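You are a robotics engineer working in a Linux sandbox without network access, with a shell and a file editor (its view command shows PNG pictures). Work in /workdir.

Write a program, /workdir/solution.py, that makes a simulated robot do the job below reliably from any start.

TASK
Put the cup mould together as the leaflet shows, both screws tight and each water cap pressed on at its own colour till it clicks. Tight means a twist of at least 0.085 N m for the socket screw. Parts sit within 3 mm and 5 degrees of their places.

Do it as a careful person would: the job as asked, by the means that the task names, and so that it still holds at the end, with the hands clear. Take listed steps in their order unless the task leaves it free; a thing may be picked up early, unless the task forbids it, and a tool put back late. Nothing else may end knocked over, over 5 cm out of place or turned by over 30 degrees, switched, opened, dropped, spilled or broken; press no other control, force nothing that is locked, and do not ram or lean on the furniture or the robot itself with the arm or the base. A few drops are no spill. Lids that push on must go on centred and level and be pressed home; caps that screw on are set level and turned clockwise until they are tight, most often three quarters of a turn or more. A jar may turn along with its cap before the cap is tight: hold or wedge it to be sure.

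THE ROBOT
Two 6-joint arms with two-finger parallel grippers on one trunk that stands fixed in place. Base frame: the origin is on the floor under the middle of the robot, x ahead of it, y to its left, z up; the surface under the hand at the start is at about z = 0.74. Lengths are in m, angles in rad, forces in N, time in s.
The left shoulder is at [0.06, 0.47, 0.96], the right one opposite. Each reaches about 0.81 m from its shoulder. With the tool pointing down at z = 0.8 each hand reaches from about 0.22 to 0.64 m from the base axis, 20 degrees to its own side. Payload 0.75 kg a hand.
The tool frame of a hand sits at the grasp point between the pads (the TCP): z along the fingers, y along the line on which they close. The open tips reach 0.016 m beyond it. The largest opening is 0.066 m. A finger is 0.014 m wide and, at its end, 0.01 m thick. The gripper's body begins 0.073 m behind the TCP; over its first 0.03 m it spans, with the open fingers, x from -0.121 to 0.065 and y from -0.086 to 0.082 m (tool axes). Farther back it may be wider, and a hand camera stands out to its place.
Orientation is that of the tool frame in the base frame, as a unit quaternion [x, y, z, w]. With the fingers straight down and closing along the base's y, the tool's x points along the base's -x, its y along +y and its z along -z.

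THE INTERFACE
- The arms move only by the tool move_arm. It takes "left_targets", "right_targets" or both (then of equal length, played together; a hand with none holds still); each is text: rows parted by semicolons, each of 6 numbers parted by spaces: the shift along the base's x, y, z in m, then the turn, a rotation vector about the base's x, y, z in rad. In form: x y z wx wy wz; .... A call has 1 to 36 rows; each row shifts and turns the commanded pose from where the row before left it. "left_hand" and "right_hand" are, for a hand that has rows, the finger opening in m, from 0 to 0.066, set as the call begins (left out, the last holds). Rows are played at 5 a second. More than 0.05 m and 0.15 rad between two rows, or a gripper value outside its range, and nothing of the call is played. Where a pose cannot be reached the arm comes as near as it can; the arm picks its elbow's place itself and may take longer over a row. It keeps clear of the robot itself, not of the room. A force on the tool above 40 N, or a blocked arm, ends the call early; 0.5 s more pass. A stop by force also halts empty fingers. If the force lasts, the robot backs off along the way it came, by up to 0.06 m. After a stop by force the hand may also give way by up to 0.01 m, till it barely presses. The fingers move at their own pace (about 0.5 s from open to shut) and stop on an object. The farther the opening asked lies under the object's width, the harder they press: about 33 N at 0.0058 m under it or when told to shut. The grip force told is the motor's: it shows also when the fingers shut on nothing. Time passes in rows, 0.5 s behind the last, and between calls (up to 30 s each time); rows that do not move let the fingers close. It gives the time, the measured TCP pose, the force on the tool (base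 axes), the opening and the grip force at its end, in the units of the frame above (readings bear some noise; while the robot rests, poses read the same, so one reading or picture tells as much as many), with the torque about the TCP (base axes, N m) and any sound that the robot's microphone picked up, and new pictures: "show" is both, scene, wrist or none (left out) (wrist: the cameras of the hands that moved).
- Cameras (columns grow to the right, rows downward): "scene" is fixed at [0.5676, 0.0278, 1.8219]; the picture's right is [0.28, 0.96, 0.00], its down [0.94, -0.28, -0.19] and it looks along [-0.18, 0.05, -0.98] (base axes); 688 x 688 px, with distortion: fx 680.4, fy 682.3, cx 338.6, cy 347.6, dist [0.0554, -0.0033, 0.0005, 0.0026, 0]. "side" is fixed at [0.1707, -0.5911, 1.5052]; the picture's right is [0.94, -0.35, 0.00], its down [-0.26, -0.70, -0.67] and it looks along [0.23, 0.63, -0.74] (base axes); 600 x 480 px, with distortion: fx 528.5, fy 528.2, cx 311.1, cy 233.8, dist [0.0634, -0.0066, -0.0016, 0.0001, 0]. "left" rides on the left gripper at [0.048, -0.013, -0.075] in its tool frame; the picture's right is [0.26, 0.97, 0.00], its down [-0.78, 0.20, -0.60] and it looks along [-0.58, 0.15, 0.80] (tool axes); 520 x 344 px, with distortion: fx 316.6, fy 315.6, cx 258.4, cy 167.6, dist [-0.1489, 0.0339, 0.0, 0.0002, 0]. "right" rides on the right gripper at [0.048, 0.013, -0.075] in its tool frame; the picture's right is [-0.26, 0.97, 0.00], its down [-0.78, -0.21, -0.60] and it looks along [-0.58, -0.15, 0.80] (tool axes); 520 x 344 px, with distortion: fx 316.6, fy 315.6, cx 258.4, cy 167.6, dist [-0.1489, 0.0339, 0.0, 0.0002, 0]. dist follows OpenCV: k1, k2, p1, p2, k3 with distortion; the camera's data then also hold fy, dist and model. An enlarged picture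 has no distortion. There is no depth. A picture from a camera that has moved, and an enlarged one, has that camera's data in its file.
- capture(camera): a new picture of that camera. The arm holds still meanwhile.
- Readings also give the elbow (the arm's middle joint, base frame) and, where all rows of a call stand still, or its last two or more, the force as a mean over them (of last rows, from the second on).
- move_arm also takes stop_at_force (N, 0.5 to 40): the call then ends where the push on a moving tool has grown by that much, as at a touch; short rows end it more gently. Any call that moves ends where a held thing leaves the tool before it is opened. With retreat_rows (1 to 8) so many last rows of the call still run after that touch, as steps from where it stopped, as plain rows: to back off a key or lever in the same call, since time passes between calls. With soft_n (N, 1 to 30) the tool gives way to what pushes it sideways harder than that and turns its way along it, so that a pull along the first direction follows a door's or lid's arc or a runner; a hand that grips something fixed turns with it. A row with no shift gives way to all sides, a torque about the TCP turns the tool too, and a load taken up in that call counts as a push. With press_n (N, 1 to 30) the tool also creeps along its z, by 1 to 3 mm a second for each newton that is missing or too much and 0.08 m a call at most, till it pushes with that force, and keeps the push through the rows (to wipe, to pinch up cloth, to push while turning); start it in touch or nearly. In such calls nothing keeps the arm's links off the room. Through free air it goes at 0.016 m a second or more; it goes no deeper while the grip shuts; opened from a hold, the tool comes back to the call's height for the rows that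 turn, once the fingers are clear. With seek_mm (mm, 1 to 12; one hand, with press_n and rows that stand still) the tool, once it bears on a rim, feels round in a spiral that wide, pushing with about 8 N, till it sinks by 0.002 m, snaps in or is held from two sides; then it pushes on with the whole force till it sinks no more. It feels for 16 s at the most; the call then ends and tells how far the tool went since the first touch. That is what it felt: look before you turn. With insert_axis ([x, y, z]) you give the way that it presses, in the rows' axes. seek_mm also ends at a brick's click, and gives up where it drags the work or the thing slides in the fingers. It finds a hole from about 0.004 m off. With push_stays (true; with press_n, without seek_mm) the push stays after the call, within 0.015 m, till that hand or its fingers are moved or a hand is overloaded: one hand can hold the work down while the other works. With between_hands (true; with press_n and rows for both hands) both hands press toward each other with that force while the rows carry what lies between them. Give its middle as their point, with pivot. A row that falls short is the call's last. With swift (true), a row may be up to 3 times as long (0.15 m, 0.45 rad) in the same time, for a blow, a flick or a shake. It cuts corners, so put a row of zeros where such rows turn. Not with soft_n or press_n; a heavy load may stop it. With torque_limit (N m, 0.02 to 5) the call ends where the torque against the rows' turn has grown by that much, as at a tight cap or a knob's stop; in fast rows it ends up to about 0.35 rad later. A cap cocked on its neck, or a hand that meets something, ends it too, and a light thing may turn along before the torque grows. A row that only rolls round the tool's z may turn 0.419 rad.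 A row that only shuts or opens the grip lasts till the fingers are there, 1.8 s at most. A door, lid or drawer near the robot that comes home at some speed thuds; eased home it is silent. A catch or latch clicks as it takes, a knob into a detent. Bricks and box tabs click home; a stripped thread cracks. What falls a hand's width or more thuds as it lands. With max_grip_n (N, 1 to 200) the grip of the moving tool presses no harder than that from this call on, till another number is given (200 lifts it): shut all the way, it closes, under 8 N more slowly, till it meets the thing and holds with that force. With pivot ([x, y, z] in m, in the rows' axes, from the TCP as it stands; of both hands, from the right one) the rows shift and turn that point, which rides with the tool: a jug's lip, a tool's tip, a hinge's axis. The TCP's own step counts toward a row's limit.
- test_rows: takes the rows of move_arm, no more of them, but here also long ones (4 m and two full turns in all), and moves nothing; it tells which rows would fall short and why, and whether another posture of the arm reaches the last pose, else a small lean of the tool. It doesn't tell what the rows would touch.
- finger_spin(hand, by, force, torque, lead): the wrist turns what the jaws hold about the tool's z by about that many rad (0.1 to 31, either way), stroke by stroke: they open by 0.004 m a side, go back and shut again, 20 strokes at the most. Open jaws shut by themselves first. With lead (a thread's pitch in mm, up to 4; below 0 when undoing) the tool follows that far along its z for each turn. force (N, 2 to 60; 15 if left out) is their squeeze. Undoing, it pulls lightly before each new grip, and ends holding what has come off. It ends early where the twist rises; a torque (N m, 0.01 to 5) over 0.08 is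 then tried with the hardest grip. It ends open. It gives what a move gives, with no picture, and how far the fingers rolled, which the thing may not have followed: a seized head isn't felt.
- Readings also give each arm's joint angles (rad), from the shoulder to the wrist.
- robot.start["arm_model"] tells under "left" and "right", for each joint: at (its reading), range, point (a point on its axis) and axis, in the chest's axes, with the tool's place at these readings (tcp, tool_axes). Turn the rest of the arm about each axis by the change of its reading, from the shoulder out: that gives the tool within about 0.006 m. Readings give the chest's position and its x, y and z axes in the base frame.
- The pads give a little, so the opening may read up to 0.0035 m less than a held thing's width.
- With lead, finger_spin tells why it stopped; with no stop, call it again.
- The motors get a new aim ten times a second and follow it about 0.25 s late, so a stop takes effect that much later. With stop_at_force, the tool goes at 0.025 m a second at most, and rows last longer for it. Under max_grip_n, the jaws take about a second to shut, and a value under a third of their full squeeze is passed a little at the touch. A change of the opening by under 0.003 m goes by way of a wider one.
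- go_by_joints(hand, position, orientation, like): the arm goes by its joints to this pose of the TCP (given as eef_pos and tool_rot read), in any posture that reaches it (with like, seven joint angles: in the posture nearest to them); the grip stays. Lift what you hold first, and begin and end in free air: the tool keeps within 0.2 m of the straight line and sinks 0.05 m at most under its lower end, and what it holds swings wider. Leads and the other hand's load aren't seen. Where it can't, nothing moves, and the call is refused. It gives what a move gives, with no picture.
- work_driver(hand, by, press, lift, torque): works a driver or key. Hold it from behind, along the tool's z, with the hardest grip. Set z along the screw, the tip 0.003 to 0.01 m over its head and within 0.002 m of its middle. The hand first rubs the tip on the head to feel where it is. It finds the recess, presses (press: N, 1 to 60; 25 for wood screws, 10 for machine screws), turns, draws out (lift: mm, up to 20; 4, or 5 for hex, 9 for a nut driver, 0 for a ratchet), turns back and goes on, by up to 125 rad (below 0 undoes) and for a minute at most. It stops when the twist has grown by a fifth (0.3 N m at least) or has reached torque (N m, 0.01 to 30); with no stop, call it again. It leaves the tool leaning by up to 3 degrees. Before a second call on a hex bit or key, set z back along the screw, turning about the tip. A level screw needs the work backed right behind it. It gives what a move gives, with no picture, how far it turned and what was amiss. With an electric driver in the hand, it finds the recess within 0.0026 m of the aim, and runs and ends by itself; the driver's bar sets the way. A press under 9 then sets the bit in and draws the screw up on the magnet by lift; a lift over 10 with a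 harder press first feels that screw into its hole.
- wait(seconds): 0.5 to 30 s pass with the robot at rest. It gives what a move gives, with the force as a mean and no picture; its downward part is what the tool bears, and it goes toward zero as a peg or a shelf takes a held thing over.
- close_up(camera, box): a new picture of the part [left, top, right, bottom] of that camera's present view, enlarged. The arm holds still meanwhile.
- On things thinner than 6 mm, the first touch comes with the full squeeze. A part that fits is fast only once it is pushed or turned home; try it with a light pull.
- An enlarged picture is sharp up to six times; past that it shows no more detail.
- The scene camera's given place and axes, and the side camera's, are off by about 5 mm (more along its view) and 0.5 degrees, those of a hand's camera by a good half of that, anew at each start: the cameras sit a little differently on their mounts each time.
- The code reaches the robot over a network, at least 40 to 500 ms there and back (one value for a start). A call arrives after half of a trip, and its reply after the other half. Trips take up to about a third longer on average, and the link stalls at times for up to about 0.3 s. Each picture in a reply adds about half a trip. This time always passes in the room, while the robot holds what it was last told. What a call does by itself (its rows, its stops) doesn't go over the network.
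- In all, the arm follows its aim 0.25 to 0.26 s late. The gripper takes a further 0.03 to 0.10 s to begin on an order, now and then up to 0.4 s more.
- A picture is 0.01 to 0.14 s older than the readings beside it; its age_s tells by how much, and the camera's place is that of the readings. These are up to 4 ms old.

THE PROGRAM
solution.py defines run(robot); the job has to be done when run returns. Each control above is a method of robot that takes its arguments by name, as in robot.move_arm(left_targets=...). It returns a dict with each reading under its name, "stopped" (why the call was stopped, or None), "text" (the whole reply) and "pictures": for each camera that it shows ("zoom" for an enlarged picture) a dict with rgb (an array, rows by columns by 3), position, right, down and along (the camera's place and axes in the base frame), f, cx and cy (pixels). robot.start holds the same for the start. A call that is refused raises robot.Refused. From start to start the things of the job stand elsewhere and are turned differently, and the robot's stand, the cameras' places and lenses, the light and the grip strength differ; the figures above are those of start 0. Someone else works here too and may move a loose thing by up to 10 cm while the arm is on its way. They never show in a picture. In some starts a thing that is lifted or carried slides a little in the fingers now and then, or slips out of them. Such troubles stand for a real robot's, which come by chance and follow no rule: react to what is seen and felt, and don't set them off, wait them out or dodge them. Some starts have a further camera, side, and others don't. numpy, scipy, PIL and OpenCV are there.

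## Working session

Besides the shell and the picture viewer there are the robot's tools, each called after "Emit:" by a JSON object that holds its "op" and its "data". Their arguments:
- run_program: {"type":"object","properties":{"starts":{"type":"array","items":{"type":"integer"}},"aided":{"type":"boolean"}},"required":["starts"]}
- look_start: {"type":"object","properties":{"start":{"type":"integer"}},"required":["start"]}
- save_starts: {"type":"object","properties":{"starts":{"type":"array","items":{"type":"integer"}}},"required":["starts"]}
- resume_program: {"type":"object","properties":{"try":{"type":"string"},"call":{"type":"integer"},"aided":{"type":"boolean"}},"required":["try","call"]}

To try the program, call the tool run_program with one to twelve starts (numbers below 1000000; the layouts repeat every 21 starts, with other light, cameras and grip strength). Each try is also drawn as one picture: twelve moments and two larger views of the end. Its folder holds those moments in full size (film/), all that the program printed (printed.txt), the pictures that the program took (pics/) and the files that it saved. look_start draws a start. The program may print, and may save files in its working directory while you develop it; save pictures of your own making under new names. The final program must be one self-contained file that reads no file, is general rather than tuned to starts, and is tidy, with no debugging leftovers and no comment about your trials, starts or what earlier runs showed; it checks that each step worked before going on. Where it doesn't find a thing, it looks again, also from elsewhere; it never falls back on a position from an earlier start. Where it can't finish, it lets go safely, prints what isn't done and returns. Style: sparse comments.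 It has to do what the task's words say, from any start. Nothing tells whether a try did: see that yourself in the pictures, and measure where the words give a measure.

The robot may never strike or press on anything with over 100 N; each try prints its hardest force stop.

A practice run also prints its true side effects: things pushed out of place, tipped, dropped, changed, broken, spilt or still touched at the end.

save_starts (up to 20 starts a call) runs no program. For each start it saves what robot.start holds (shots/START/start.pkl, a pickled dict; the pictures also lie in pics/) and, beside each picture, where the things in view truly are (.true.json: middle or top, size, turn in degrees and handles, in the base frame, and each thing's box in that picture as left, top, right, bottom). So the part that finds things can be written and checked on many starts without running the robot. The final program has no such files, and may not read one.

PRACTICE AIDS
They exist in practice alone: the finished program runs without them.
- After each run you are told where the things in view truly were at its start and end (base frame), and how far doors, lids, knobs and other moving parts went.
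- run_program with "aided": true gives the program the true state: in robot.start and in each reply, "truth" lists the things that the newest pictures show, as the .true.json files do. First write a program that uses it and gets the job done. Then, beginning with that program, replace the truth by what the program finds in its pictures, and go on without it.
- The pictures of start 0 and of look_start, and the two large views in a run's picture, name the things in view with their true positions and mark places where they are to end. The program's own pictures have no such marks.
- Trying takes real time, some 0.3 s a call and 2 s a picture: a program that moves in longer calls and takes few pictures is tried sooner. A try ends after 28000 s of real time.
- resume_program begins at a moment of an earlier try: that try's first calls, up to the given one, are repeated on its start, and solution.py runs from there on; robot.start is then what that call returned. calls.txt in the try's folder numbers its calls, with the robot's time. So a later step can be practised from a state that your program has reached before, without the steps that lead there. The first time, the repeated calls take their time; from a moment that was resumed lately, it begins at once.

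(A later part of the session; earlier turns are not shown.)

```bash
cd /workdir && cat dev/L && dev/L 022_start11 | grep -n -m1 -B40 -A30 TROUBLE | cut -c1-230
```

```text
#!/bin/bash
f=runs/$1/log.txt; [ -f $f ] || f=runs/$1/printed.txt
grep -v "TEXT [a-z]* joints allow a turn about the tool's z of: [^|]*$" $f | sed "s/[a-z]* joints allow a turn about the tool's z of: [^|]*//; s/  */ /g"
298-[271 p76 598s 486r 68c] rubbed [ 0.15 -0.15 18.27 0.06 -0.09 -0.58] [-1.6, 0.0, 1.6]
299-[272 p77 598s 487r 68c] in hand 0.86 [ 0.51 -0.03 -0.38] [-0.03 -0.87 -0. ]
300-[272 p77 598s 487r 69c] locate 381 0.85 [-0.3 0.2 -0.7 0.2 1.4 0.6] 1.3
301-[272 p77 598s 487r 69c] now at [-0.23 -0.24 17.83 0.02 -0.07 -0.56]
302-[273 p77 603s 489r 69c] rubbed [ 0.03 -0.21 16.91 0.05 -0.01 -0.67] [-1.1, 1.5, 1.7]
303-[274 p78 603s 490r 69c] in hand 0.86 [ 1.06 0.04 -0.23] [ 0.03 -1.41 0. ]
304-[274 p78 603s 491r 69c] locate 377 0.83 [-0.2 0.1 -0.5 0.1 1. 0. ] 1.4
305-[274 p78 603s 491r 69c] now at [ 0.32 -0.18 16.61 0.1 -0.5 -0.67]
306-[276 p79 605s 493r 69c] in hand 0.87 [ 0.73 0.01 -0.37] [ 0. -1.05 -0. ]
307-[276 p79 605s 493r 69c] locate 367 0.84 [-0.2 -0.7 0.3 -1.4 -0.8 -0.9] 1.6
308-[276 p79 605s 493r 69c] hover [-3.73 1.15 20.94 -0.01 0.88 -0.1 ]
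309-[282 p79 615s 498r 69c] ready [-0.79 -0.19 0.57 -0.34 0.72 -0.63] [-0.9 0.46]
310-[283 p79 616s 499r 69c] touch [-0.54 -0.17 20.61 -0.33 0.67 -0.68] [-0.6, -0.3, 2.8]
311-[284 p79 620s 501r 69c] rubbed [-0.16 -0.37 16.59 -0.38 0.84 -0.65] [0.6, -1.4, 1.6]
312-[285 p80 620s 502r 69c] in hand 0.87 [ 1.47 0.08 -0.21] [ 0.07 -1.77 0. ]
313-[285 p80 620s 502r 69c] locate 375 0.84 [-0.1 0.2 -0.4 0.4 0.6 -0. ] 2.4
314-[285 p80 620s 502r 69c] now at [ 0.34 -0.19 16.32 -0.32 0.18 -0.65]
315-[286 p80 625s 505r 69c] rubbed [-1.69 -0.17 14.08 -0.32 0.69 -0.6 ] [-3.8, 2.4, 1.3]
316-[287 p81 625s 506r 70c] wide 0.77 0.82 [ 0.3 -0.2 0.5 -28. -39.4 0.2]
317-[287 p81 625s 506r 70c] in hand 0.77 [ 2.3 -0.07 -0.17] [-0.06 -2.4 -0. ]
318-[287 p81 625s 506r 70c] locate 339 0.84 [ 0.1 -0. 0.6 -0.1 -0.7 -0.9] 1.4
319-[287 p81 625s 506r 70c] now at [-0.74 -0.28 14.65 -0.45 0.02 -0.62]
320-[287 p81 625s 506r 70c] NOTE slow fit pillar 4
321-[288 p81 628s 507r 70c] down [-0.25 -0.67 2.31 0.07 0.24 0.17] [0.0, -0.5, 1.4]
322-[289 p81 629s 509r 70c] down [-0.53 -0.3 -0.31 0.16 0.24 0.1 ] [1.4, -1.9, 7.2]
323-[290 p81 631s 509r 70c] pressed 6 [ 0.06 -0.29 0.28 0.18 0.01 -0.01] [0.2, -1.5, 12.1]
324-[291 p82 631s 511r 70c] wide 0.59 0.61 [ -0. 0. 0.3 -14. -21.2 -0.2]
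325-[291 p82 631s 511r 70c] in hand 0.59 [ 2.31 -0.11 -0.22] [-0.12 -2.38 -0. ]
326-[291 p82 631s 511r 70c] locate 259 0.86 [ 0.1 0.5 -0.1 0. 1.4 1.5] 2.1
327-[291 p82 631s 511r 70c] sits [-0.16 0.03 0.08 0.1 0.08 0.06]
328-[295 p83 637s 514r 70c] locate 363 0.91 [ 0.1 -0.1 0.3 0.8 -0.2 -1.7] 2.2
329-[295 p83 637s 514r 70c] placed pillar True 0.9 [-0.1 -0.1 0.2 -2.5 -1. -0. ]
330-[296 p83 641s 515r 71c] stripper left 0.0 [(np.float64(0.9), np.float64(0.0), 0.066, 0.055, 0.037, 0.0), (np.float64(4.0), np.float64(0.0), 0.066, 0.055, 0.06, 0.0)] [0.3578 0.3527 0.74 ] [0.4675 0.0741 0.772 ] True
331-[298 p84 646s 518r 71c] locate 444 0.8 [-0.3 1. 0.6 1.5 5.2 -0.5] 3.8
332-[298 p84 646s 518r 71c] seen stripper 0.81 [ 0.2 -0.7 -0. ]
333-[300 p85 649s 520r 71c] locate 290 0.92 [-1.1 -0.2 1.8 3.2 8.7 0.1] 3.7
334-[300 p85 649s 520r 71c] seen stripper 0.79 [-0.1 0.2 -0. ]
335-[304 p85 657s 523r 71c] at grasp 3 [ 1.7 -0.2 -0.2 -2. 0.2 4.5]
336-[305 p85 658s 523r 71c] gripped 0.052 29.1 [ 3.1 -0.2 0.1 -1.1 -4.4 1.2]
337-[306 p85 662s 525r 71c] TEXT stopped in row 17 (left hand): the held thing left the tool; the commanded pose is now the measured one
338:[306 p85 662s 525r 71c] TROUBLE the left arm was stopped: stopped in row 17 (left hand): the held thing left the tool; the commanded pose is now the measured one
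339-[312 p86 684s 534r 72c] locate 487 0.77 [ 0.7 -0.8 -0. -1.8 1. 0.7] 3.8
340-[312 p86 684s 534r 72c] still there bush 0.55 0.61 [-0.3 1.1]
341-[312 p86 684s 534r 72c] still there blue cap 0.63 1.0 [0.1 1.3]
342-[312 p86 684s 534r 72c] looking for ['stripper']
343-[312 p86 684s 536r 73c] missing ['stripper']
344-[314 p87 688s 538r 73c] locate 488 0.77 [ 0. -0.5 0.1 -0.3 1.1 1.2] 3.7
345-[314 p87 688s 538r 73c] still there bush 0.52 0.6 [0.3 0.8]
346-[314 p87 688s 539r 73c] still there blue cap 0.61 1.0 [0.4 0.6]
347-[314 p87 688s 539r 73c] looking for ['stripper']
348-[314 p87 688s 540r 75c] missing ['stripper']
349-[328 p99 700s 555r 75c] still there cavity 0.87 1.0 [ 0. -0.]
350-[328 p99 700s 555r 75c] still there runner 0.53 1.0 [0. 0.]
351-[328 p99 700s 556r 75c] still there collar 0.86 1.0 [0. 0.]
352-[328 p99 700s 556r 75c] still there insert 0.85 1.0 [0. 0.]
353-[328 p99 700s 556r 75c] still there insert 0.81 1.0 [-0. 0.]
354-[328 p99 700s 556r 75c] still there bush 0.79 1.0 [ 0. -0.]
355-[328 p99 700s 556r 75c] still there red cap 0.76 1.0 [ 0. -0.]
356-[328 p99 700s 556r 76c] still there blue cap 0.69 1.0 [-0. 0.]
357-[328 p99 700s 556r 76c] still there screw 0.75 1.0 [ 0. -0.]
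358-[328 p99 700s 557r 76c] still there screw 0.73 1.0 [0. 0.]
359-[328 p99 700s 557r 76c] looking for ['stripper']
360-[328 p99 700s 559r 77c] missing ['stripper']
361-[331 p100 717s 564r 77c] locate 277 0.79 [ 0.6 2.1 -0.4 -0.2 2.1 1.3] 4.0
362-[331 p100 717s 564r 77c] still there bush 0.0 0.0 [0. 0.]
363-[331 p100 717s 564r 77c] still there red cap 0.0 0.0 [0. 0.]
364-[331 p100 717s 564r 77c] still there blue cap 0.68 1.0 [ 0.3 -1.4]
365-[331 p100 717s 564r 77c] looking for ['stripper']
366-[331 p100 717s 565r 78c] missing ['stripper']
367-[333 p101 721s 567r 79c] locate 293 0.79 [ 0.5 0.9 -0.1 -1. 2.4 0.1] 3.7
368-[333 p101 721s 567r 79c] still there bush 0.0 0.0 [0. 0.]
```

```bash
cd /workdir && cat src/world.py
```

```text
PLATES = ("stripper", "cavity", "runner")
COUNT = {"stripper": 1, "cavity": 1, "runner": 1, "pillar": 2, "collar": 1, "ring": 2, "insert": 2, "core": 2,
         "red cap": 1, "blue cap": 1, "bush": 1, "screw": 2}
HALF_TURN = pose(rz(np.pi))
RACK_BEHIND, HOLDER_BESIDE = pose(p=(0, 0.137, 0)), pose(p=(0.24, 0.135, 0))
LIKELY = 0.42
IN_HOLDER = pose(p=KEY_FOOT * MM * UP)


class Thing:
    def __init__(self, kind, T):
        self.kind, self.T, self.solids = kind, T, SHAPES[kind]
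        self.loose, self.round = kind in COUNT, isinstance(self.solids[0], Turned)
        self.placed, self.turned, self.twist, self.heading = False, 0.0, 0.0, None

    @property
    def body(self):
        return self.solids, self.T

    @property
    def fallen(self):
        return self.T[2, 2] < 0.9

    @property
    def level(self):
        """The height of the face on which a round part rests."""
        r, z = self.solids[0].profile.T
        return self.T[2, 3] + (z * self.T[2, 2] - r * np.hypot(*self.T[:2, 2])).min()

    @property
    def middle(self):
        return apply(self.T, (self.solids[0].lo + self.solids[0].hi) / 2)


def gap(P, bodies, far=0.05):
    """How far each of the points lies from the nearest body, up to far."""
    out = np.full(P.shape[:-1], far)
    for solids, T in bodies:
        local = apply(inv(T), P)
        for s in solids:
            near = ((local > s.lo - far) & (local < s.hi + far)).all(-1)
            if near.any():
                out[near] = np.minimum(out[near], s.gap(local[near]))
    return out


def pose_of(view, bodies):
    """The share of the bodies' edges that shows, and the first body's pose, when they are fitted as one."""
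    T = bodies[0][1]
    D, share, _ = align(view, bodies, [], T[:3, 3], [0.01] * 5 + [0.03], (10, 8, 6, 4, 3, 2, 2))
    return share, D @ T


def colour_fits(kind, warm, red):
    if kind == "red cap":
        return red > 0.2 and red > 0.72 * warm
    if kind == "blue cap":
        return warm < -0.12
    if kind == "stripper":
        return warm < -0.04
    if kind in ("core", "collar"):
        return warm > 0.1 and red < 0.72 * warm
    return -0.08 < warm < (0.45 if kind == "ring" else 0.2)


class World:
    """What stands where. Its frame is the base frame, but for the scene camera's error along the table."""

    def __init__(self, robot):
        self.robot = robot
        self.things = []
        self.corrections = {}
        self.upset, self.not_there, self.lost, self.on_mould = set(), [], [], True

    def bodies(self, *but):
        return [t.body for t in self.things if t not in but]

    def one(self, kind):
        return next(t for t in self.things if t.kind == kind)

    def top(self):
        """The plate that lies uppermost in the mould, or the base."""
        return max((t for t in self.things if t.kind == "base" or t.placed and t.kind in PLATES), key=lambda t: t.T[2, 3])

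    def missing(self):
        return [k for k, n in COUNT.items() if sum(t.kind == k for t in self.things) < n]

    def picture(self, camera, box=None, white=None):
        if box is None:
            view = View(self.robot.capture(camera=camera)["pictures"][camera])
        else:
            view = View(self.robot.close_up(camera=camera, box=[int(b) for b in box])["pictures"]["zoom"])
        view.T = self.corrections.get(camera, np.eye(4)) @ view.T
        view.white = table_colour(view) if white is None else white
        return view

    def enlarge(self, camera, whole, uv, size):
        size = min(int(size), whole.w)
        extent = np.array([size, size * whole.h // whole.w])
        corner = np.clip(uv - extent / 2, 0, (whole.w, whole.h) - extent).astype(int)
        return self.picture(camera, [*corner, *(corner + extent)], whole.white)

    def mould_view(self, camera, whole, base):
        points = np.vstack([apply(base @ pose(p=(0, y, z)), SHAPES["base"][1].skin) for y, z in ((0, 0.06), (0.09, 0))])
        uv = whole.project(points)
        size = (np.ptp(uv, axis=0) * (1, whole.w / whole.h)).max()
        return self.enlarge(camera, whole, (uv.min(0) + uv.max(0)) / 2, size + 16)

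    def tiles(self, camera, whole):
        """Enlarged pictures that cover the table."""
        uv = plan_view(whole, 0.02, 0.02)[0][2:-2, 3:-3].reshape(-1, 2)
        uv = uv[whole.within(uv)]
        size = int(whole.w * 0.00062 / pixel_size(whole, self.one("base").middle))
        extent = np.array([size, size * whole.h // whole.w])
        counts = np.maximum(np.ceil((np.ptp(uv, axis=0) - 30) / (extent - 30)), 1).astype(int)
        us, vs = (np.linspace(a, b, n) for a, b, n in zip(uv.min(0) + extent / 2, uv.max(0) - extent / 2, counts))
        return [self.enlarge(camera, whole, np.array([u, v]), size) for u in us for v in vs
                if (np.abs(uv - (u, v)) < extent / 2 - 15).all(1).sum() > 6]

    def find_fixtures(self, camera):
        whole = self.picture(camera)
        for guess in flat_search(whole, SHAPES["base"][0], 3):
            view = self.mould_view(camera, whole, guess)
            share, seen = max((pose_of(view, [(SHAPES["base"], guess @ turn)]) for turn in (np.eye(4), HALF_TURN)),
                              key=first)
            if share > 0.55:
                break
        else:
            raise Trouble("the mould's base is not in sight")
        both = pose_of(view, [(SHAPES["base"], seen), (SHAPES["rack"], seen @ RACK_BEHIND)])
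        if both[0] > 0.85 * share:
            seen = both[1]
        eye = view.T[:3, 3]
        place = eye + (seen[:3, 3] - eye) * (TABLE - eye[2]) / (seen[2, 3] - eye[2])
        base = pose(rz(np.arctan2(seen[1, 0], seen[0, 0])), place)
        self.corrections[camera] = base @ inv(seen)
        for v in (whole, view):
            v.T = self.corrections[camera] @ v.T
        warm = tint(view, view.project(apply(base, [[(s * (NIPPLE[0] + 10) * MM, NIPPLE[1] * MM, 0.012) for s in (1, -1)]])))[0]
        self.red_side = 1 if warm[0, 0] > warm[0, 1] else -1
        self.things = [Thing("base", base), Thing("leaflet", find_leaflet(whole, base))]
        tiles = self.tiles(camera, whole)
        self.find_fixture(tiles, "rack", [base @ RACK_BEHIND, *flat_search(whole, SHAPES["rack"][0], 2)])
        self.find_key(whole, tiles)
        return whole, tiles

    def find_fixture(self, views, kind, guesses):
        score, T = max((self.try_fit(views, kind, T @ turn) for T in guesses for turn in (np.eye(4), HALF_TURN)), key=first)
        self.things.append(Thing(kind, T))
        log(kind, round(score, 2), ((inv(self.one("base").T) @ T)[:2, 3] * 1e3).round(1), np.degrees(np.arctan2(T[1, 0], T[0, 0])).round())  #D

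    def find_key(self, whole, tiles):
        base, handle = self.one("base").T, find_handle(whole)
        self.things = [t for t in self.things if t.kind not in ("key", "holder")]
        under = pose(base[:3, :3], handle[:3, 3])
        self.find_fixture(tiles, "key", [base @ HOLDER_BESIDE @ IN_HOLDER, handle @ IN_HOLDER])
        self.find_fixture(tiles, "holder", [base @ HOLDER_BESIDE, under, under @ pose(rz(np.pi / 2))])

    def try_fit(self, views, kind, T, others=()):
        """A score for such a thing near T, and the pose in which it fits best."""
        thing, others = Thing(kind, T), [*self.bodies(), *others]
        view = clearest(views, thing.middle)
        thing.T = slide(view, thing.solids, T, others)
        return self.score(view, thing, others), thing.T

    def score(self, view, thing, others):
        score, sight, colour = match(view, thing.solids, thing.T, others)
        score *= min(1.0, 0.5 + sight)
        if not thing.loose or score < 0.15:
            return score
        if not colour_fits(thing.kind, *colour):
            return 0.0
        errors = sum(np.linalg.norm(t.middle - thing.middle) < 0.008 and t.T[:3, 2] @ thing.T[:3, 2] > 0.8 for t in self.not_there)
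        if not self.expected(thing.kind, thing.T):
            score *= 0.7 if thing.round and thing.level > TABLE + 0.008 else min(1.0, 0.25 + 0.85 * novelty(view, thing, others))
        return score - 0.12 * errors

    def expected(self, kind, T):
        """Whether T is a place in the rack, or the one in which such a part was last known."""
        places = [t.T[:3, 3] for t in self.lost if t.kind == kind] + list(self.rack_holes()) * (kind == "pillar")
        return T[2, 2] > 0.9 and any(np.linalg.norm(p - T[:3, 3]) < 0.003 for p in places)

    def has_room(self, kind, T):
        middle = Thing(kind, T).middle
        if any(t.kind == kind and np.linalg.norm(t.middle - middle) < 0.008 for t in self.things):
            return False
        return self.expected(kind, T) or gap(np.vstack([middle, apply(T, SHAPES[kind][0].skin)]), self.bodies()).min() > -0.0025

    def rack_holes(self):
        rack = self.one("rack")
        return apply(rack.T, [(x, y, 0.004) for x, y, d in rack.solids[0].holes if d > 0.012])

    def accept(self, views, guesses, others=()):
        """Takes in the best of the guesses, (kind, pose) pairs, for the things that are missing."""
        fits = [(*self.try_fit(views, kind, T, others), kind) for kind, T in guesses]
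        for score, T, kind in sorted(fits, key=lambda f: -f[0]):
            if score > LIKELY and kind in self.missing() and self.has_room(kind, T):
                thing = Thing(kind, T)
                if self.score(clearest(views, thing.middle), thing, [*self.bodies(), *others]) > LIKELY:
                    self.things.append(thing)
                    log("   found", kind, round(score, 2), T[:3, 3], T[:3, 2].round(2))  #D

    def strange_spots(self, views, others):
        """Places on the table near which a picture shows edges that no known thing explains."""
        spots = np.array([(x, y, TABLE) for x in np.arange(*AREA[:, 0], 0.04) for y in np.arange(*AREA[:, 1], 0.04)])
        strange, around = {}, grid((X, 0.04, 0.01), (Y, 0.04, 0.01))
        for view in views:
            edges = (view.edges() > 0.56) & (distances(view, [*self.bodies(), *others]) > 6)
            strange[view] = cv2.distanceTransform((~edges).astype(np.uint8), cv2.DIST_L2, 3)
        for spot in spots:
            view = clearest(views, spot + 0.01 * UP)
            uv, reach = view.project(spot + 0.01 * UP), 0.036 / pixel_size(view, spot)
            if reach > 20 and view.within(uv, -reach / 2) and view.sample(uv[None, None], strange[view])[0, 0] < reach:
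                if on_table(view, view.project(spot + around)[None]).mean() > 0.2:
                    yield spot

    def postures(self, kind):
        """How such a part may stand or, once it has been upset, lie on a level face."""
        rests = SHAPES[kind][0].rests() if kind in self.upset else []
        lying = [pose(rz(a)) @ T for T in rests if T[2, 2] > -0.9 for a in np.arange(24) * np.pi / 12]
        return [np.eye(4), *lying, *(T for T in rests if T[2, 2] < -0.9 and kind not in ("ring", "collar", "pillar"))]

    def guesses(self, views, kind, spots, others):
        postures, out = self.postures(kind), []
        found = [cell_search(clearest(views, p + 0.015 * UP), SHAPES[kind], pose(p=p) @ T, 0.02) for p in spots for T in postures]
        for score, T in sorted(found, key=lambda f: -f[0]):
            if score > 0.35 and len(out) < 12 + len(postures) and self.has_room(kind, T):
                if all(np.linalg.norm((T - U)[:3, 3]) > 0.004 + 0.006 * (T[2, 2] < 0.9) or T[:3, 2] @ U[:3, 2] < 0.8 for U in out):
                    out.append(T)
        scores = [self.score(clearest(views, T[:3, 3]), Thing(kind, T), [*self.bodies(), *others]) + 0.1 * (1 - k / len(out))
                  for k, T in enumerate(out)]
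        return [(kind, out[k]) for k in np.argsort(scores)[::-1][:6 if len(postures) == 1 else 10]]

    def decks(self):
        """Places on the mould where a part may have been left."""
        top, spots = self.top(), apply(self.one("base").T, grid((X, 0.12, 0.04), (Y, 0.04, 0.04)) + 0.012 * UP)
        return [*spots, *apply(top.T, grid((X, 0.08, 0.04), (Y, 0.01, 0.01)) + top.solids[0].hi[2] * UP)]

    def find_parts(self, whole, views, others=()):
        """Looks for the parts that are missing, on the table, in the rack and, if need be, on the mould."""
        likely = [(t.kind, t.T) for t in self.lost] + [("pillar", pose(p=p)) for p in self.rack_holes()]
        for group in (PLATES, [k for k in COUNT if k not in (*PLATES, "screw")], ["screw"]):
            known = 0
            while known < len(self.things) and (kinds := [k for k in self.missing() if k in group]):
                known = len(self.things)
                if group is PLATES:
                    guesses = [(k, T) for k in kinds for T in flat_search(whole, SHAPES[k][0], 4)]
                else:
                    spots = [*self.strange_spots(views, others), *(self.decks() if self.on_mould else ())]
                    guesses = [g for k in kinds for g in self.guesses(views, k, spots, others)]
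                    log("   spots", len(spots))  #D
                self.accept(views, guesses + [g for g in likely if g[0] in kinds], others)

    def best_posture(self, thing, looks):
        """The score and the pose with which a part fits best in all these pictures, each with the fingers in it."""
        def fit(T, half, step, slack):
            shifts = grid((X, half, step), (Y, half, step))
            scores = sum(shift_scores(view, outline(view, thing.solids, T, (), 8, -1e4), T, shifts, slack) for view, _ in looks)
            return scores.max(), pose(p=shifts[scores.argmax()]) @ T

        def score(T, view, others):
            return self.score(view, Thing(thing.kind, slide(view, thing.solids, T, others, 4)), others)

        spot, found = pose(p=[*thing.middle[:2], thing.level]), []
        for _, T in sorted((fit(spot @ T, 0.03, 0.003, 10) for T in self.postures(thing.kind)), key=first)[-12:]:
            spins = (motion(np.r_[0, 0, 0, a * UP], Thing(thing.kind, T).middle) for a in np.linspace(-0.12, 0.12, 5))
            T = max((fit(spin @ T, 0.003, 0.00075, 4) for spin in spins), key=first)[1]
            found.append((np.mean([score(T, view, [*self.bodies(thing), hand]) for view, hand in looks]), T))
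        log("   postures", [(round(float(s), 2), *T[:3, 2].round(1).tolist()) for s, T in sorted(found, key=first)[::-1][:5]])  #D
        return max(found, key=first)

    def revise(self, whole, views, others=()):
        """Forgets the loose parts that do not show where they should, and looks for those that are missing."""
        for thing in [t for t in self.things if t.loose and not t.placed]:
            view, rest = clearest(views, thing.middle), [*self.bodies(thing), *others]
            if view.within(view.project(thing.middle), 10) and pixel_size(view, thing.middle) < 0.0013:
                T = slide(view, thing.solids, thing.T, rest)
                score, sight, _ = match(view, thing.solids, T, rest)
                log("   still there", thing.kind, round(score, 2), round(sight, 2), ((T - thing.T)[:2, 3] * 1e3).round(1))  #D
                if sight > 0.75 and score < 0.25:
                    self.things.remove(thing)
                elif sight > 0.75 and score > 0.6 and np.linalg.norm((T - thing.T)[:3, 3]) > 0.003:
                    thing.T = T
        if self.missing():
            log("   looking for", self.missing())  #D
            self.find_parts(whole, views, others)
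            log("   missing", self.missing())  #D

    def look_again(self, camera):
        whole = self.picture(camera)
        self.revise(whole, self.tiles(camera, whole))

    def look_with_hand(self, view, own_fingers):
        view.white = table_colour(view, [own_fingers, *self.bodies()])
        self.revise(view, [view], [own_fingers])
```

View /workdir/runs/022_start11/film.png

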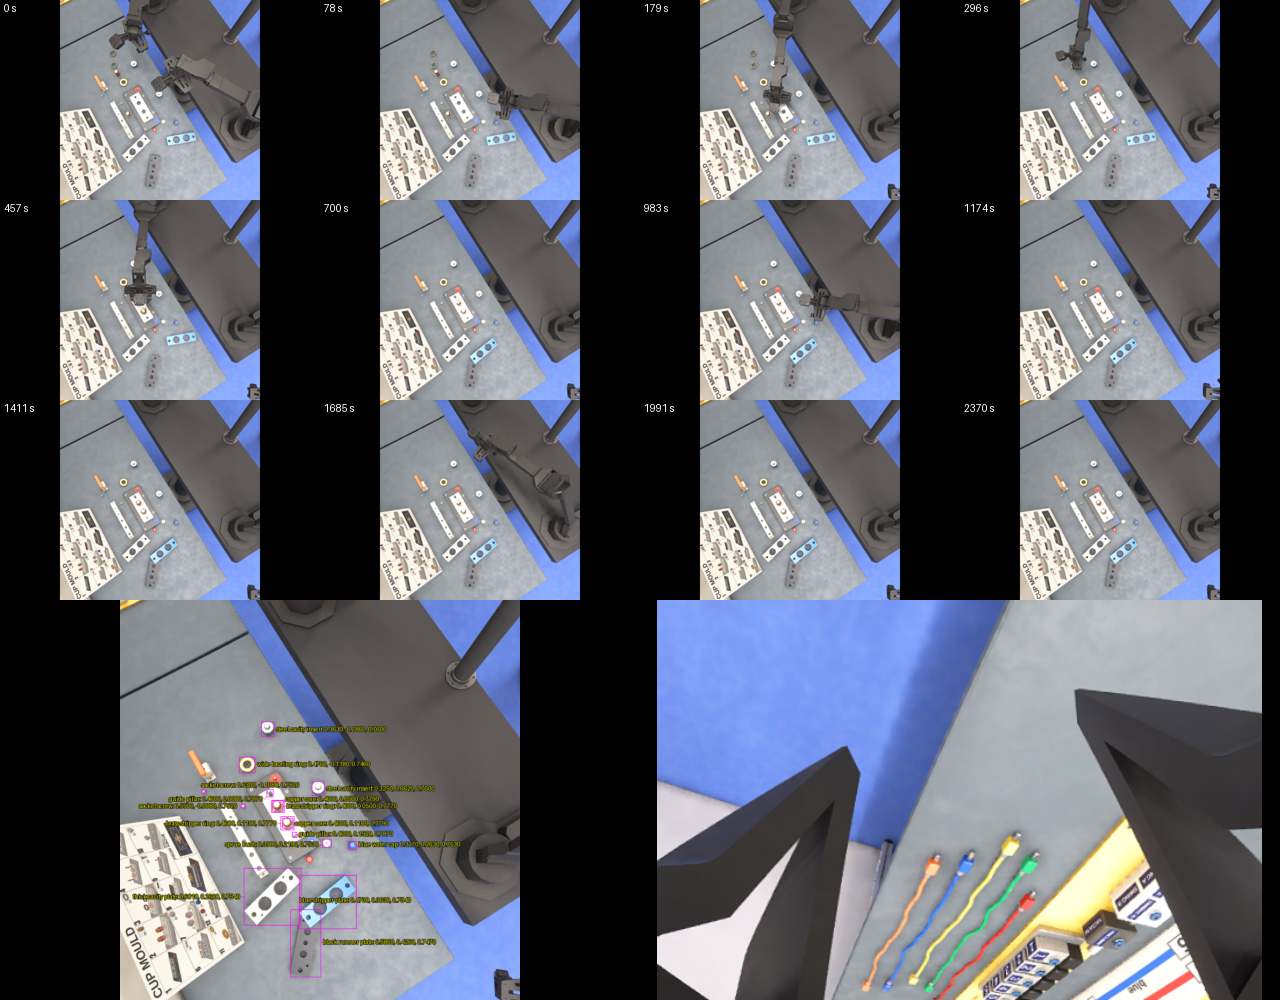

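```bash
cd /workdir && for r in runs/0*; do f=$r/log.txt; [ -f $f ] || f=$r/printed.txt; [ -f $f ] || continue; grep -v "TROUBLE" $f | awk -v r=$r '/^\[.*\] (core|ring|pillar|stripper|cavity|insert|runner|screw|bush|collar|red cap|blue cap|key) (left|right)/{k=$0; sub(/^[^]]*\] /,"",k); k=substr(k,1,24); n++} /left the tool/{t=$0; sub(/.*stopped in /,"",t); print r, n, k, $1,$3, substr(t,1,30)}'; done | cut -c1-150; dev/L 022_start15 | grep -n -m1 -B14 -A75 TROUBLE | grep -v "still there" | cut -c1-250
```

```text
runs/013_start1 1 core right 8.0 [array([0 [46 164s row 10 (right hand): the held 
runs/013_start1 14 screw right 8.0 [array([ [673 1283s row 9 (right hand): the held t
runs/013_start1 14 screw right 8.0 [array([ <run_path>.Trouble: right row 9 (right hand): the held t
runs/013_start6 3 ring right 22.0 [array([ [96 260s row 15 (right hand): the held 
runs/013_start6 6 pillar left 15.0 [array( [172 415s row 11 (left hand): the held t
runs/013_start6 14 runner left 0.0 [array([ [392 780s row 15 (left hand): the held t
runs/013_start6 17 screw left 36.0 [array([ [609 1152s row 5 (left hand): the held th
runs/013_start6 17 screw left 36.0 [array([ <run_path>.Trouble: left row 5 (left hand): the held th
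runs/015_start1 5 pillar left 22.0 [array( [178 369s row 15 (left hand): the held t
runs/015_start2 14 screw right 8.0 [array([ [562 1088s row 25 (right hand): the held 
runs/015_start2 14 screw right 8.0 [array([ [642 1226s row 13 (right hand): the held 
runs/015_start2 14 screw right 8.0 [array([ [651 1243s row 21 (right hand): the held 
runs/015_start2 14 screw right 8.0 [array([ [660 1262s row 21 (right hand): the held 
runs/015_start2 14 screw right 8.0 [array([ [678 1298s row 13 (right hand): the held 
runs/015_start2 14 screw right 8.0 [array([ [687 1316s row 21 (right hand): the held 
runs/015_start2 14 screw right 8.0 [array([ [696 1332s row 13 (right hand): the held 
runs/015_start2 14 screw right 8.0 [array([ [722 1381s row 13 (right hand): the held 
runs/015_start2 14 screw right 8.0 [array([ [739 1409s row 13 (right hand): the held 
runs/015_start2 14 screw right 8.0 [array([ [748 1424s row 14 (right hand): the held 
runs/015_start2 14 screw right 8.0 [array([ [775 1480s row 13 (right hand): the held 
runs/015_start2 14 screw right 8.0 [array([ [784 1497s row 21 (right hand): the held 
runs/015_start2 14 screw right 8.0 [array([ [802 1534s row 14 (right hand): the held 
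runs/015_start2 14 screw right 8.0 [array([ [838 1609s row 13 (right hand): the held 
runs/015_start2 14 screw right 8.0 [array([ [864 1657s row 14 (right hand): the held 
runs/015_start2 14 screw right 8.0 [array([ [873 1675s row 25 (right hand): the held 
runs/015_start2 14 screw right 8.0 [array([ [882 1693s row 13 (right hand): the held 
runs/015_start2 14 screw right 8.0 [array([ [891 1708s row 14 (right hand): the held 
runs/015_start2 14 screw right 8.0 [array([ [918 1763s row 10 (right hand): the held 
runs/015_start2 14 screw right 8.0 [array([ [945 1817s row 10 (right hand): the held 
runs/015_start2 14 screw right 8.0 [array([ [954 1832s row 14 (right hand): the held 
runs/015_start2 14 screw right 8.0 [array([ [963 1848s row 15 (right hand): the held 
runs/015_start2 14 screw right 8.0 [array([ [972 1865s row 14 (right hand): the held 
runs/015_start2 14 screw right 8.0 [array([ [981 1883s row 25 (right hand): the held 
runs/015_start2 14 screw right 8.0 [array([ [999 1920s row 13 (right hand): the held 
runs/015_start2 14 screw right 8.0 [array([ [1008 1936s row 14 (right hand): the held 
runs/015_start2 14 screw right 8.0 [array([ [1017 1954s row 25 (right hand): the held 
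runs/015_start2 14 screw right 8.0 [array([ [1026 1972s row 14 (right hand): the held 
runs/015_start2 14 screw right 8.0 [array([ [1044 2008s row 13 (right hand): the held 
runs/015_start2 14 screw right 8.0 [array([ [1062 2044s row 14 (right hand): the held 
runs/015_start2 14 screw right 8.0 [array([ [1071 2061s row 16 (right hand): the held 
runs/015_start2 14 screw right 8.0 [array([ [1080 2077s row 15 (right hand): the held 
runs/015_start2 14 screw right 8.0 [array([ [1187 2254s row 13 (right hand): the held 
runs/015_start6 11 runner left 0.0 [array([ [366 673s row 17 (left hand): the held t
runs/018_start0 14 screw left 29.0 [array([ [498 1047s row 4 (left hand): the held th
runs/018_start13 12 runner left 15.0 [array( [470 1005s row 13 (left hand): the held t
runs/018_start5 7 stripper left 0.0 [array [237 548s row 16 (left hand): the held t
runs/018_start6 5 pillar left 15.0 [array( [172 400s row 15 (left hand): the held t
runs/020_start0 19 key right 42.0 Stance(co [1475 3021s row 9 (right hand): the held t
runs/020_start10 15 key right 12.00000000000 [810 1695s row 5 (right hand): the held t
runs/020_start13 6 pillar left 22.0 [(np.fl [228 543s row 14 (left hand): the held t
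runs/020_start5 9 insert left 36.0 [(np.fl [323 735s row 14 (left hand): the held t
runs/020_start6 7 stripper left 0.0 [(np.f [282 621s row 9 (left hand): the held th
runs/020_start6 15 screw left 36.0 [(np.flo [652 1369s row 3 (left hand): the held th
runs/020_start6 15 screw left 36.0 [(np.flo [894 1899s row 6 (left hand): the held th
runs/020_start6 16 key right 59.99999999999 [983 2082s row 7 (left hand): the held th
runs/021_start15 1 core right 15.0 [(np.flo [95 298s row 8 (right hand): the held t
runs/021_start15 3 ring left 22.0 [(np.floa [150 436s row 12 (left hand): the held t
runs/021_start5 13 runner left 0.0 [(np.flo [437 1087s row 11 (left hand): the held t
runs/021_start5 16 screw left 29.0 [(np.flo [693 1798s row 10 (left hand): the held t
runs/022_start11 7 stripper left 0.0 [(np.f [306 662s row 17 (left hand): the held t
runs/022_start2 2 insert right 50.0 [(np.f [94 278s row 28 (right hand): the held 
runs/022_start2 8 core right 46.0 [(np.flo [514 1439s row 9 (right hand): the held t
runs/022_start7 8 cavity left 15.0 [(np.fl [322 632s row 15 (left hand): the held t
runs/022_start7 14 screw right 15.0 [(np.fl [758 1541s row 2 (right hand): the held t
566-[534 p140 1208s 977r 97c] down [-1.59 -1.18 -6.01 -0.06 0.37 -0.03] [1.9, 1.7, -0.4]
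567-[534 p140 1208s 977r 97c] barred [-1.47 0.49 0.93 1.53 0.9 ] [ 0.92 0.26 0.98 -0. 0. ] 1.0 0.86 -0.012 0.012
568-[534 p140 1208s 978r 97c] barred [-1.47 0.49 0.93 1.53 0.9 ] [ 0.92 0.26 0.98 -0. 0. ] 1.0 1.04 -0.014 0.012
569-[534 p140 1208s 978r 97c] barred [-1.47 0.49 0.93 1.53 0.9 ] [ 0.92 0.26 0.98 -0. 0. ] 1.0 0.92 -0.013 0.012
570-[540 p141 1227s 1003r 97c] locate 373 0.83 [ 1.7 0.5 1.4 -1.4 4.1 -1.6] 3.5
571-[540 p141 1227s 1003r 97c] top 0.99 [-0.02 -0.01]
572-[540 p141 1227s 1003r 97c] placed screw False 0.72 [ 0.3 -0.1 0.1 -0.6 2.7 -0. ]
573-[541 p141 1231s 1005r 98c] screw right 15.0 [(np.float64(4.8), np.float64(-0.0), 0.024, 0.055, 0.036, 0.0), (np.float64(1.5), np.float64(2.36), 0.024, 0.055, 0.025, 0.0)] [ 0.5783 -0.0979 0.74 ] [ 0.4794 -0.0787 0.81 ] True
574-[543 p142 1236s 1008r 98c] locate 267 0.85 [ 0.3 -0.6 -1.1 1.4 2.5 1.3] 3.7
575-[543 p142 1236s 1008r 98c] seen screw 0.7 [ 0.4 0.2 -0. ]
576-[545 p143 1240s 1010r 98c] locate 189 0.82 [-0.8 0.7 0.7 3.5 3.2 3.8] 3.6
577-[545 p143 1240s 1010r 98c] seen screw 0.68 [ 0.3 -0.5 -0. ]
578-[556 p143 1261s 1018r 98c] at grasp 10 [ -0.7 1.1 3.3 14.7 -24.4 8.6]
579-[557 p143 1263s 1018r 98c] gripped 0.0 25.3 [ 1.3 -5.2 3.9 18. -18.4 -0.9]
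580:[557 p143 1263s 1018r 98c] TROUBLE the fingers missed the screw
581-[561 p144 1272s 1022r 99c] locate 629 0.83 [ 0.7 0.1 1. 0.8 -1.9 2. ] 3.6
584-[561 p144 1272s 1022r 99c] looking for ['screw']
585-[561 p144 1272s 1024r 100c] spots 22
586-[561 p144 1272s 1024r 101c] missing ['screw']
591-[569 p151 1283s 1035r 101c] looking for ['screw']
592-[569 p151 1283s 1040r 106c] spots 66
593-[569 p151 1283s 1040r 107c] found screw 0.54 [ 0.5815 -0.092 0.7429] [-0.3 -0.95 0.11]
594-[569 p151 1283s 1040r 107c] missing []
595-[572 p152 1305s 1049r 109c] locate 414 0.86 [ 2.5 -0.4 0.5 -3.7 6.2 -4.5] 3.9
596-[575 p154 1314s 1054r 109c] locate 523 0.83 [-0.3 0.1 -0.5 2.3 -1.9 -0.9] 3.7
597-[578 p156 1319s 1058r 110c] locate 558 0.87 [-0.2 1. -0.6 2. 2.6 -3.1] 3.8
598-[579 p157 1319s 1060r 112c] postures [(0.43, -0.4, -0.9, 0.1), (0.43, -0.4, -0.9, 0.1), (0.3, -0.1, -1.0, 0.1), (0.27, -0.6, -0.8, 0.1), (0.23, -0.0, -0.0, -1.0)]
599-[579 p157 1319s 1060r 112c] NOTE examined screw 0.43 [ 0.5787 -0.1037 0.7443] [-0.37 -0.92 0.11]
600-[579 p157 1319s 1060r 112c] TRUE {'name': 'socket screw', 'centre': [0.576, -0.102, 0.744], 'size': [0.01, 0.01, 0.024], 'yaw': 158.0, 'tilt': 82, 'foot_top_z': [0.736, 0.752]}
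601-[579 p157 1319s 1060r 112c] TRUE {'name': 'socket screw', 'centre': [0.442, 0.037, 0.822], 'size': [0.01, 0.01, 0.024], 'yaw': 96.0, 'tilt': 0, 'foot_top_z': [0.81, 0.834]}
602-[579 p157 1319s 1061r 112c] TROUBLE no way to reach the screw
603-[583 p158 1332s 1066r 112c] locate 612 0.84 [ 0.7 0.2 1.2 0.7 -4.1 1.8] 3.6
606-[583 p158 1332s 1066r 113c] looking for ['screw']
607-[583 p158 1332s 1070r 115c] spots 23
608-[583 p158 1332s 1070r 116c] missing ['screw']
613-[591 p165 1344s 1082r 116c] looking for ['screw']
614-[591 p165 1344s 1088r 122c] spots 65
615-[591 p165 1344s 1088r 122c] missing ['screw']
616-[593 p166 1361s 1093r 123c] locate 607 0.84 [-0.3 0.1 -0.4 1.3 0.8 -1.7] 3.7
619-[593 p166 1361s 1094r 123c] looking for ['screw']
620-[593 p166 1361s 1095r 124c] spots 21
621-[593 p166 1361s 1096r 125c] found screw 0.48 [ 0.5831 -0.094 0.7429] [-0.38 -0.92 0.11]
622-[593 p166 1361s 1096r 125c] missing []
623-[595 p167 1374s 1103r 128c] locate 413 0.87 [ 2.5 0.1 0.7 -3.6 4. -2.1] 3.7
624-[598 p169 1383s 1107r 128c] locate 513 0.83 [-0.8 -0. -0.9 1.5 -0.1 -1.2] 3.7
625-[601 p171 1389s 1110r 129c] locate 557 0.87 [-0.4 1.2 -0.8 1.7 3. -1.5] 3.8
626-[602 p172 1389s 1112r 130c] postures [(0.29, -0.3, -0.9, 0.1), (0.27, -0.4, -0.9, 0.1), (0.22, 0.4, 0.9, 0.1), (0.2, -0.0, -0.0, -1.0), (0.17, 0.1, 1.0, 0.1)]
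627-[602 p172 1389s 1112r 130c] NOTE examined screw 0.29 [ 0.5785 -0.1039 0.7443] [-0.31 -0.94 0.11]
628-[602 p172 1389s 1112r 130c] TRUE {'name': 'socket screw', 'centre': [0.576, -0.102, 0.744], 'size': [0.01, 0.01, 0.024], 'yaw': 158.0, 'tilt': 82, 'foot_top_z': [0.736, 0.752]}
629-[602 p172 1389s 1112r 130c] TRUE {'name': 'socket screw', 'centre': [0.442, 0.037, 0.822], 'size': [0.01, 0.01, 0.024], 'yaw': 96.0, 'tilt': 0, 'foot_top_z': [0.81, 0.834]}
630-[605 p173 1401s 1117r 131c] locate 727 0.82 [ 1.7 -0.6 1.5 -0.5 4.8 -1.6] 3.8
632-[605 p173 1401s 1117r 131c] looking for ['screw']
633-[605 p173 1401s 1118r 132c] spots 15
634-[605 p173 1401s 1118r 132c] missing ['screw']
635-[610 p174 1425s 1127r 133c] locate 259 0.76 [ 0.5 -0. 0.7 -1.5 0.4 0.9] 3.7
637-[610 p174 1425s 1127r 133c] looking for ['screw']
638-[610 p174 1425s 1130r 135c] spots 29
639-[610 p174 1425s 1130r 135c] missing ['screw']
640-[612 p175 1433s 1134r 136c] locate 178 0.7 [-0.1 -0.5 -0.1 -1. 0.2 0.6] 3.7
641-[612 p175 1433s 1134r 136c] looking for ['screw']
642-[612 p175 1433s 1137r 138c] spots 25
643-[612 p175 1433s 1138r 139c] missing ['screw']
644-[614 p176 1440s 1141r 139c] locate 411 0.79 [-0.9 0.5 1.5 1.9 2.3 -1. ] 3.6
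645-[614 p176 1440s 1141r 139c] looking for ['screw']
646-[614 p176 1440s 1143r 141c] spots 17
647-[614 p176 1440s 1145r 142c] missing ['screw']
648-[616 p177 1447s 1148r 142c] locate 378 0.85 [ 2.7 0.6 -0.2 -1.7 3.2 -2.2] 3.6
650-[616 p177 1447s 1148r 142c] looking for ['screw']
651-[616 p177 1447s 1152r 145c] spots 13
652-[616 p177 1447s 1153r 145c] missing ['screw']
653-[618 p178 1454s 1157r 146c] locate 484 0.79 [ 0.3 -0.5 1.2 2.5 2.9 0.9] 3.6
654-[618 p178 1454s 1157r 146c] looking for ['screw']
655-[618 p178 1454s 1161r 147c] spots 12
```

```bash
cd /workdir && for s in 7 14 3; do echo == $s; dev/L 022_start$s | grep -m1 -B8 -A2 "TROUBLE.*out of reach" | cut -c1-420; done
```

```text
== 7
[1068 p245 2240s 1964r 177c] top 0.96 [ 0.29 -0.69]
[1068 p245 2240s 1964r 177c] placed bush True 0.73 [ 0.3 0.3 -0. -3.1 3.8 -0. ]
[1069 p245 2244s 1966r 178c] collar left 15.0 [(np.float64(0.8), np.float64(-1.31), 0.062, 0.055, 0.025, 0.0), (np.float64(4.1), np.float64(0.65), 0.062, 0.055, 0.025, 0.0)] [ 0.2556 -0.0977 0.74 ] [ 0.4126 -0.0353 0.824 ] True
[1074 p246 2264s 1974r 178c] locate 210 0.89 [-1. 0. 0.6 -3.2 0.2 -1.2] 3.6
[1074 p246 2264s 1974r 178c] seen collar 0.77 [ 0.7 0.3 -0. ]
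[1076 p247 2267s 1976r 179c] locate 239 0.91 [-0.5 0.1 0.2 -3.6 2.5 -1. ] 3.6
[1076 p247 2267s 1976r 179c] seen collar 0.74 [ 0.4 0. -0. ]
[1078 p247 2271s 1977r 179c] TEXT left hand out of reach, approached as far as the arm can: row 1 (row 1: the arm would meet the robot's body; short by 0.007 m and 0.0 rad)
[1078 p247 2271s 1977r 179c] TROUBLE the left arm was stopped: out of reach
[1082 p248 2279s 1981r 179c] locate 414 0.88 [-1.3 0.1 -0.7 1.1 -0.4 -0.6] 3.6
[1082 p248 2279s 1981r 179c] still there blue cap 0.67 0.83 [ 1.8 -0.2]
== 14
[276 p110 801s 641r 140c] still there bush 0.55 1.0 [-0.3 -0.8]
[276 p110 801s 641r 140c] looking for ['core']
[276 p110 801s 643r 143c] spots 37
[276 p110 801s 644r 143c] found core 0.45 [ 0.2756 -0.1882 0.755 ] [-0.1 -1. 0. ]
[276 p110 801s 644r 143c] missing []
[278 p111 812s 652r 145c] locate 196 0.92 [-0.5 0.1 0.5 -0.4 3.1 1.2] 3.7
[281 p113 820s 657r 146c] locate 433 0.75 [ 2.1 0.4 0.2 -0.1 -1.1 1.8] 3.8
[283 p114 824s 659r 146c] TEXT left hand out of reach, approached as far as the arm can: row 15 (row 15: the arm would meet the robot's body; short by 0.005 m and 0.017 rad) | the left forearm leant on something, up to 5 N
[283 p114 824s 659r 146c] TROUBLE the left arm was stopped: out of reach
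[283 p114 824s 659r 146c] TRUE {'name': 'copper core', 'centre': [0.277, -0.213, 0.755], 'size': [0.03, 0.03, 0.054], 'yaw': 173.0, 'tilt': 90, 'foot_top_z': [0.734, 0.776]}
[283 p114 824s 659r 146c] TRUE {'name': 'copper core', 'centre': [0.675, -0.068, 0.767], 'size': [0.03, 0.03, 0.054], 'yaw': 55.0, 'tilt': 0, 'foot_top_z': [0.74, 0.794]}
== 3
[321 p150 901s 786r 205c] at grasp 2 [ 0.3 -0.7 0.3 -4.2 -5.9 10. ]
[322 p150 902s 787r 205c] gripped 0.0085 33.5 [ 0.5 -0.6 0.2 -4. -7.1 9.2]
[323 p150 907s 789r 205c] lifted 0.0085 [1.7, 1.8, -3.0]
[324 p151 907s 790r 206c] wide 0.65 0.76 [ -0.6 -0.7 -1.6 16.8 -15.6 0.2]
[324 p151 907s 790r 206c] in hand 0.76 [ 2.02 -0.07 -1.06] [-0.01 -1.31 -0. ]
[327 p152 919s 797r 206c] in hand 0.7 [ 2.48 -0.13 -1.04] [-0.01 -1.62 -0. ]
[327 p152 919s 797r 206c] locate 423 0.86 [-0.3 -0.9 0.2 -2.3 0.3 1.4] 4.0
[328 p152 921s 798r 206c] TEXT right hand out of reach, approached as far as the arm can: row 1 (row 1: the arm would meet the robot's body; short by 0.009 m and 0.017 rad)
[328 p152 921s 798r 206c] TROUBLE the right arm was stopped: out of reach
[328 p152 921s 798r 206c] TRUE {'name': 'socket screw', 'centre': [0.553, -0.001, 0.752], 'size': [0.01, 0.01, 0.024], 'yaw': -144.0, 'tilt': 0, 'foot_top_z': [0.74, 0.764]}
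[328 p152 921s 798r 206c] TRUE {'name': 'socket screw', 'centre': [0.295, 0.045, 0.772], 'size': [0.01, 0.01, 0.024], 'yaw': 97.0, 'tilt': 0, 'foot_top_z': [0.76, 0.784]}
```

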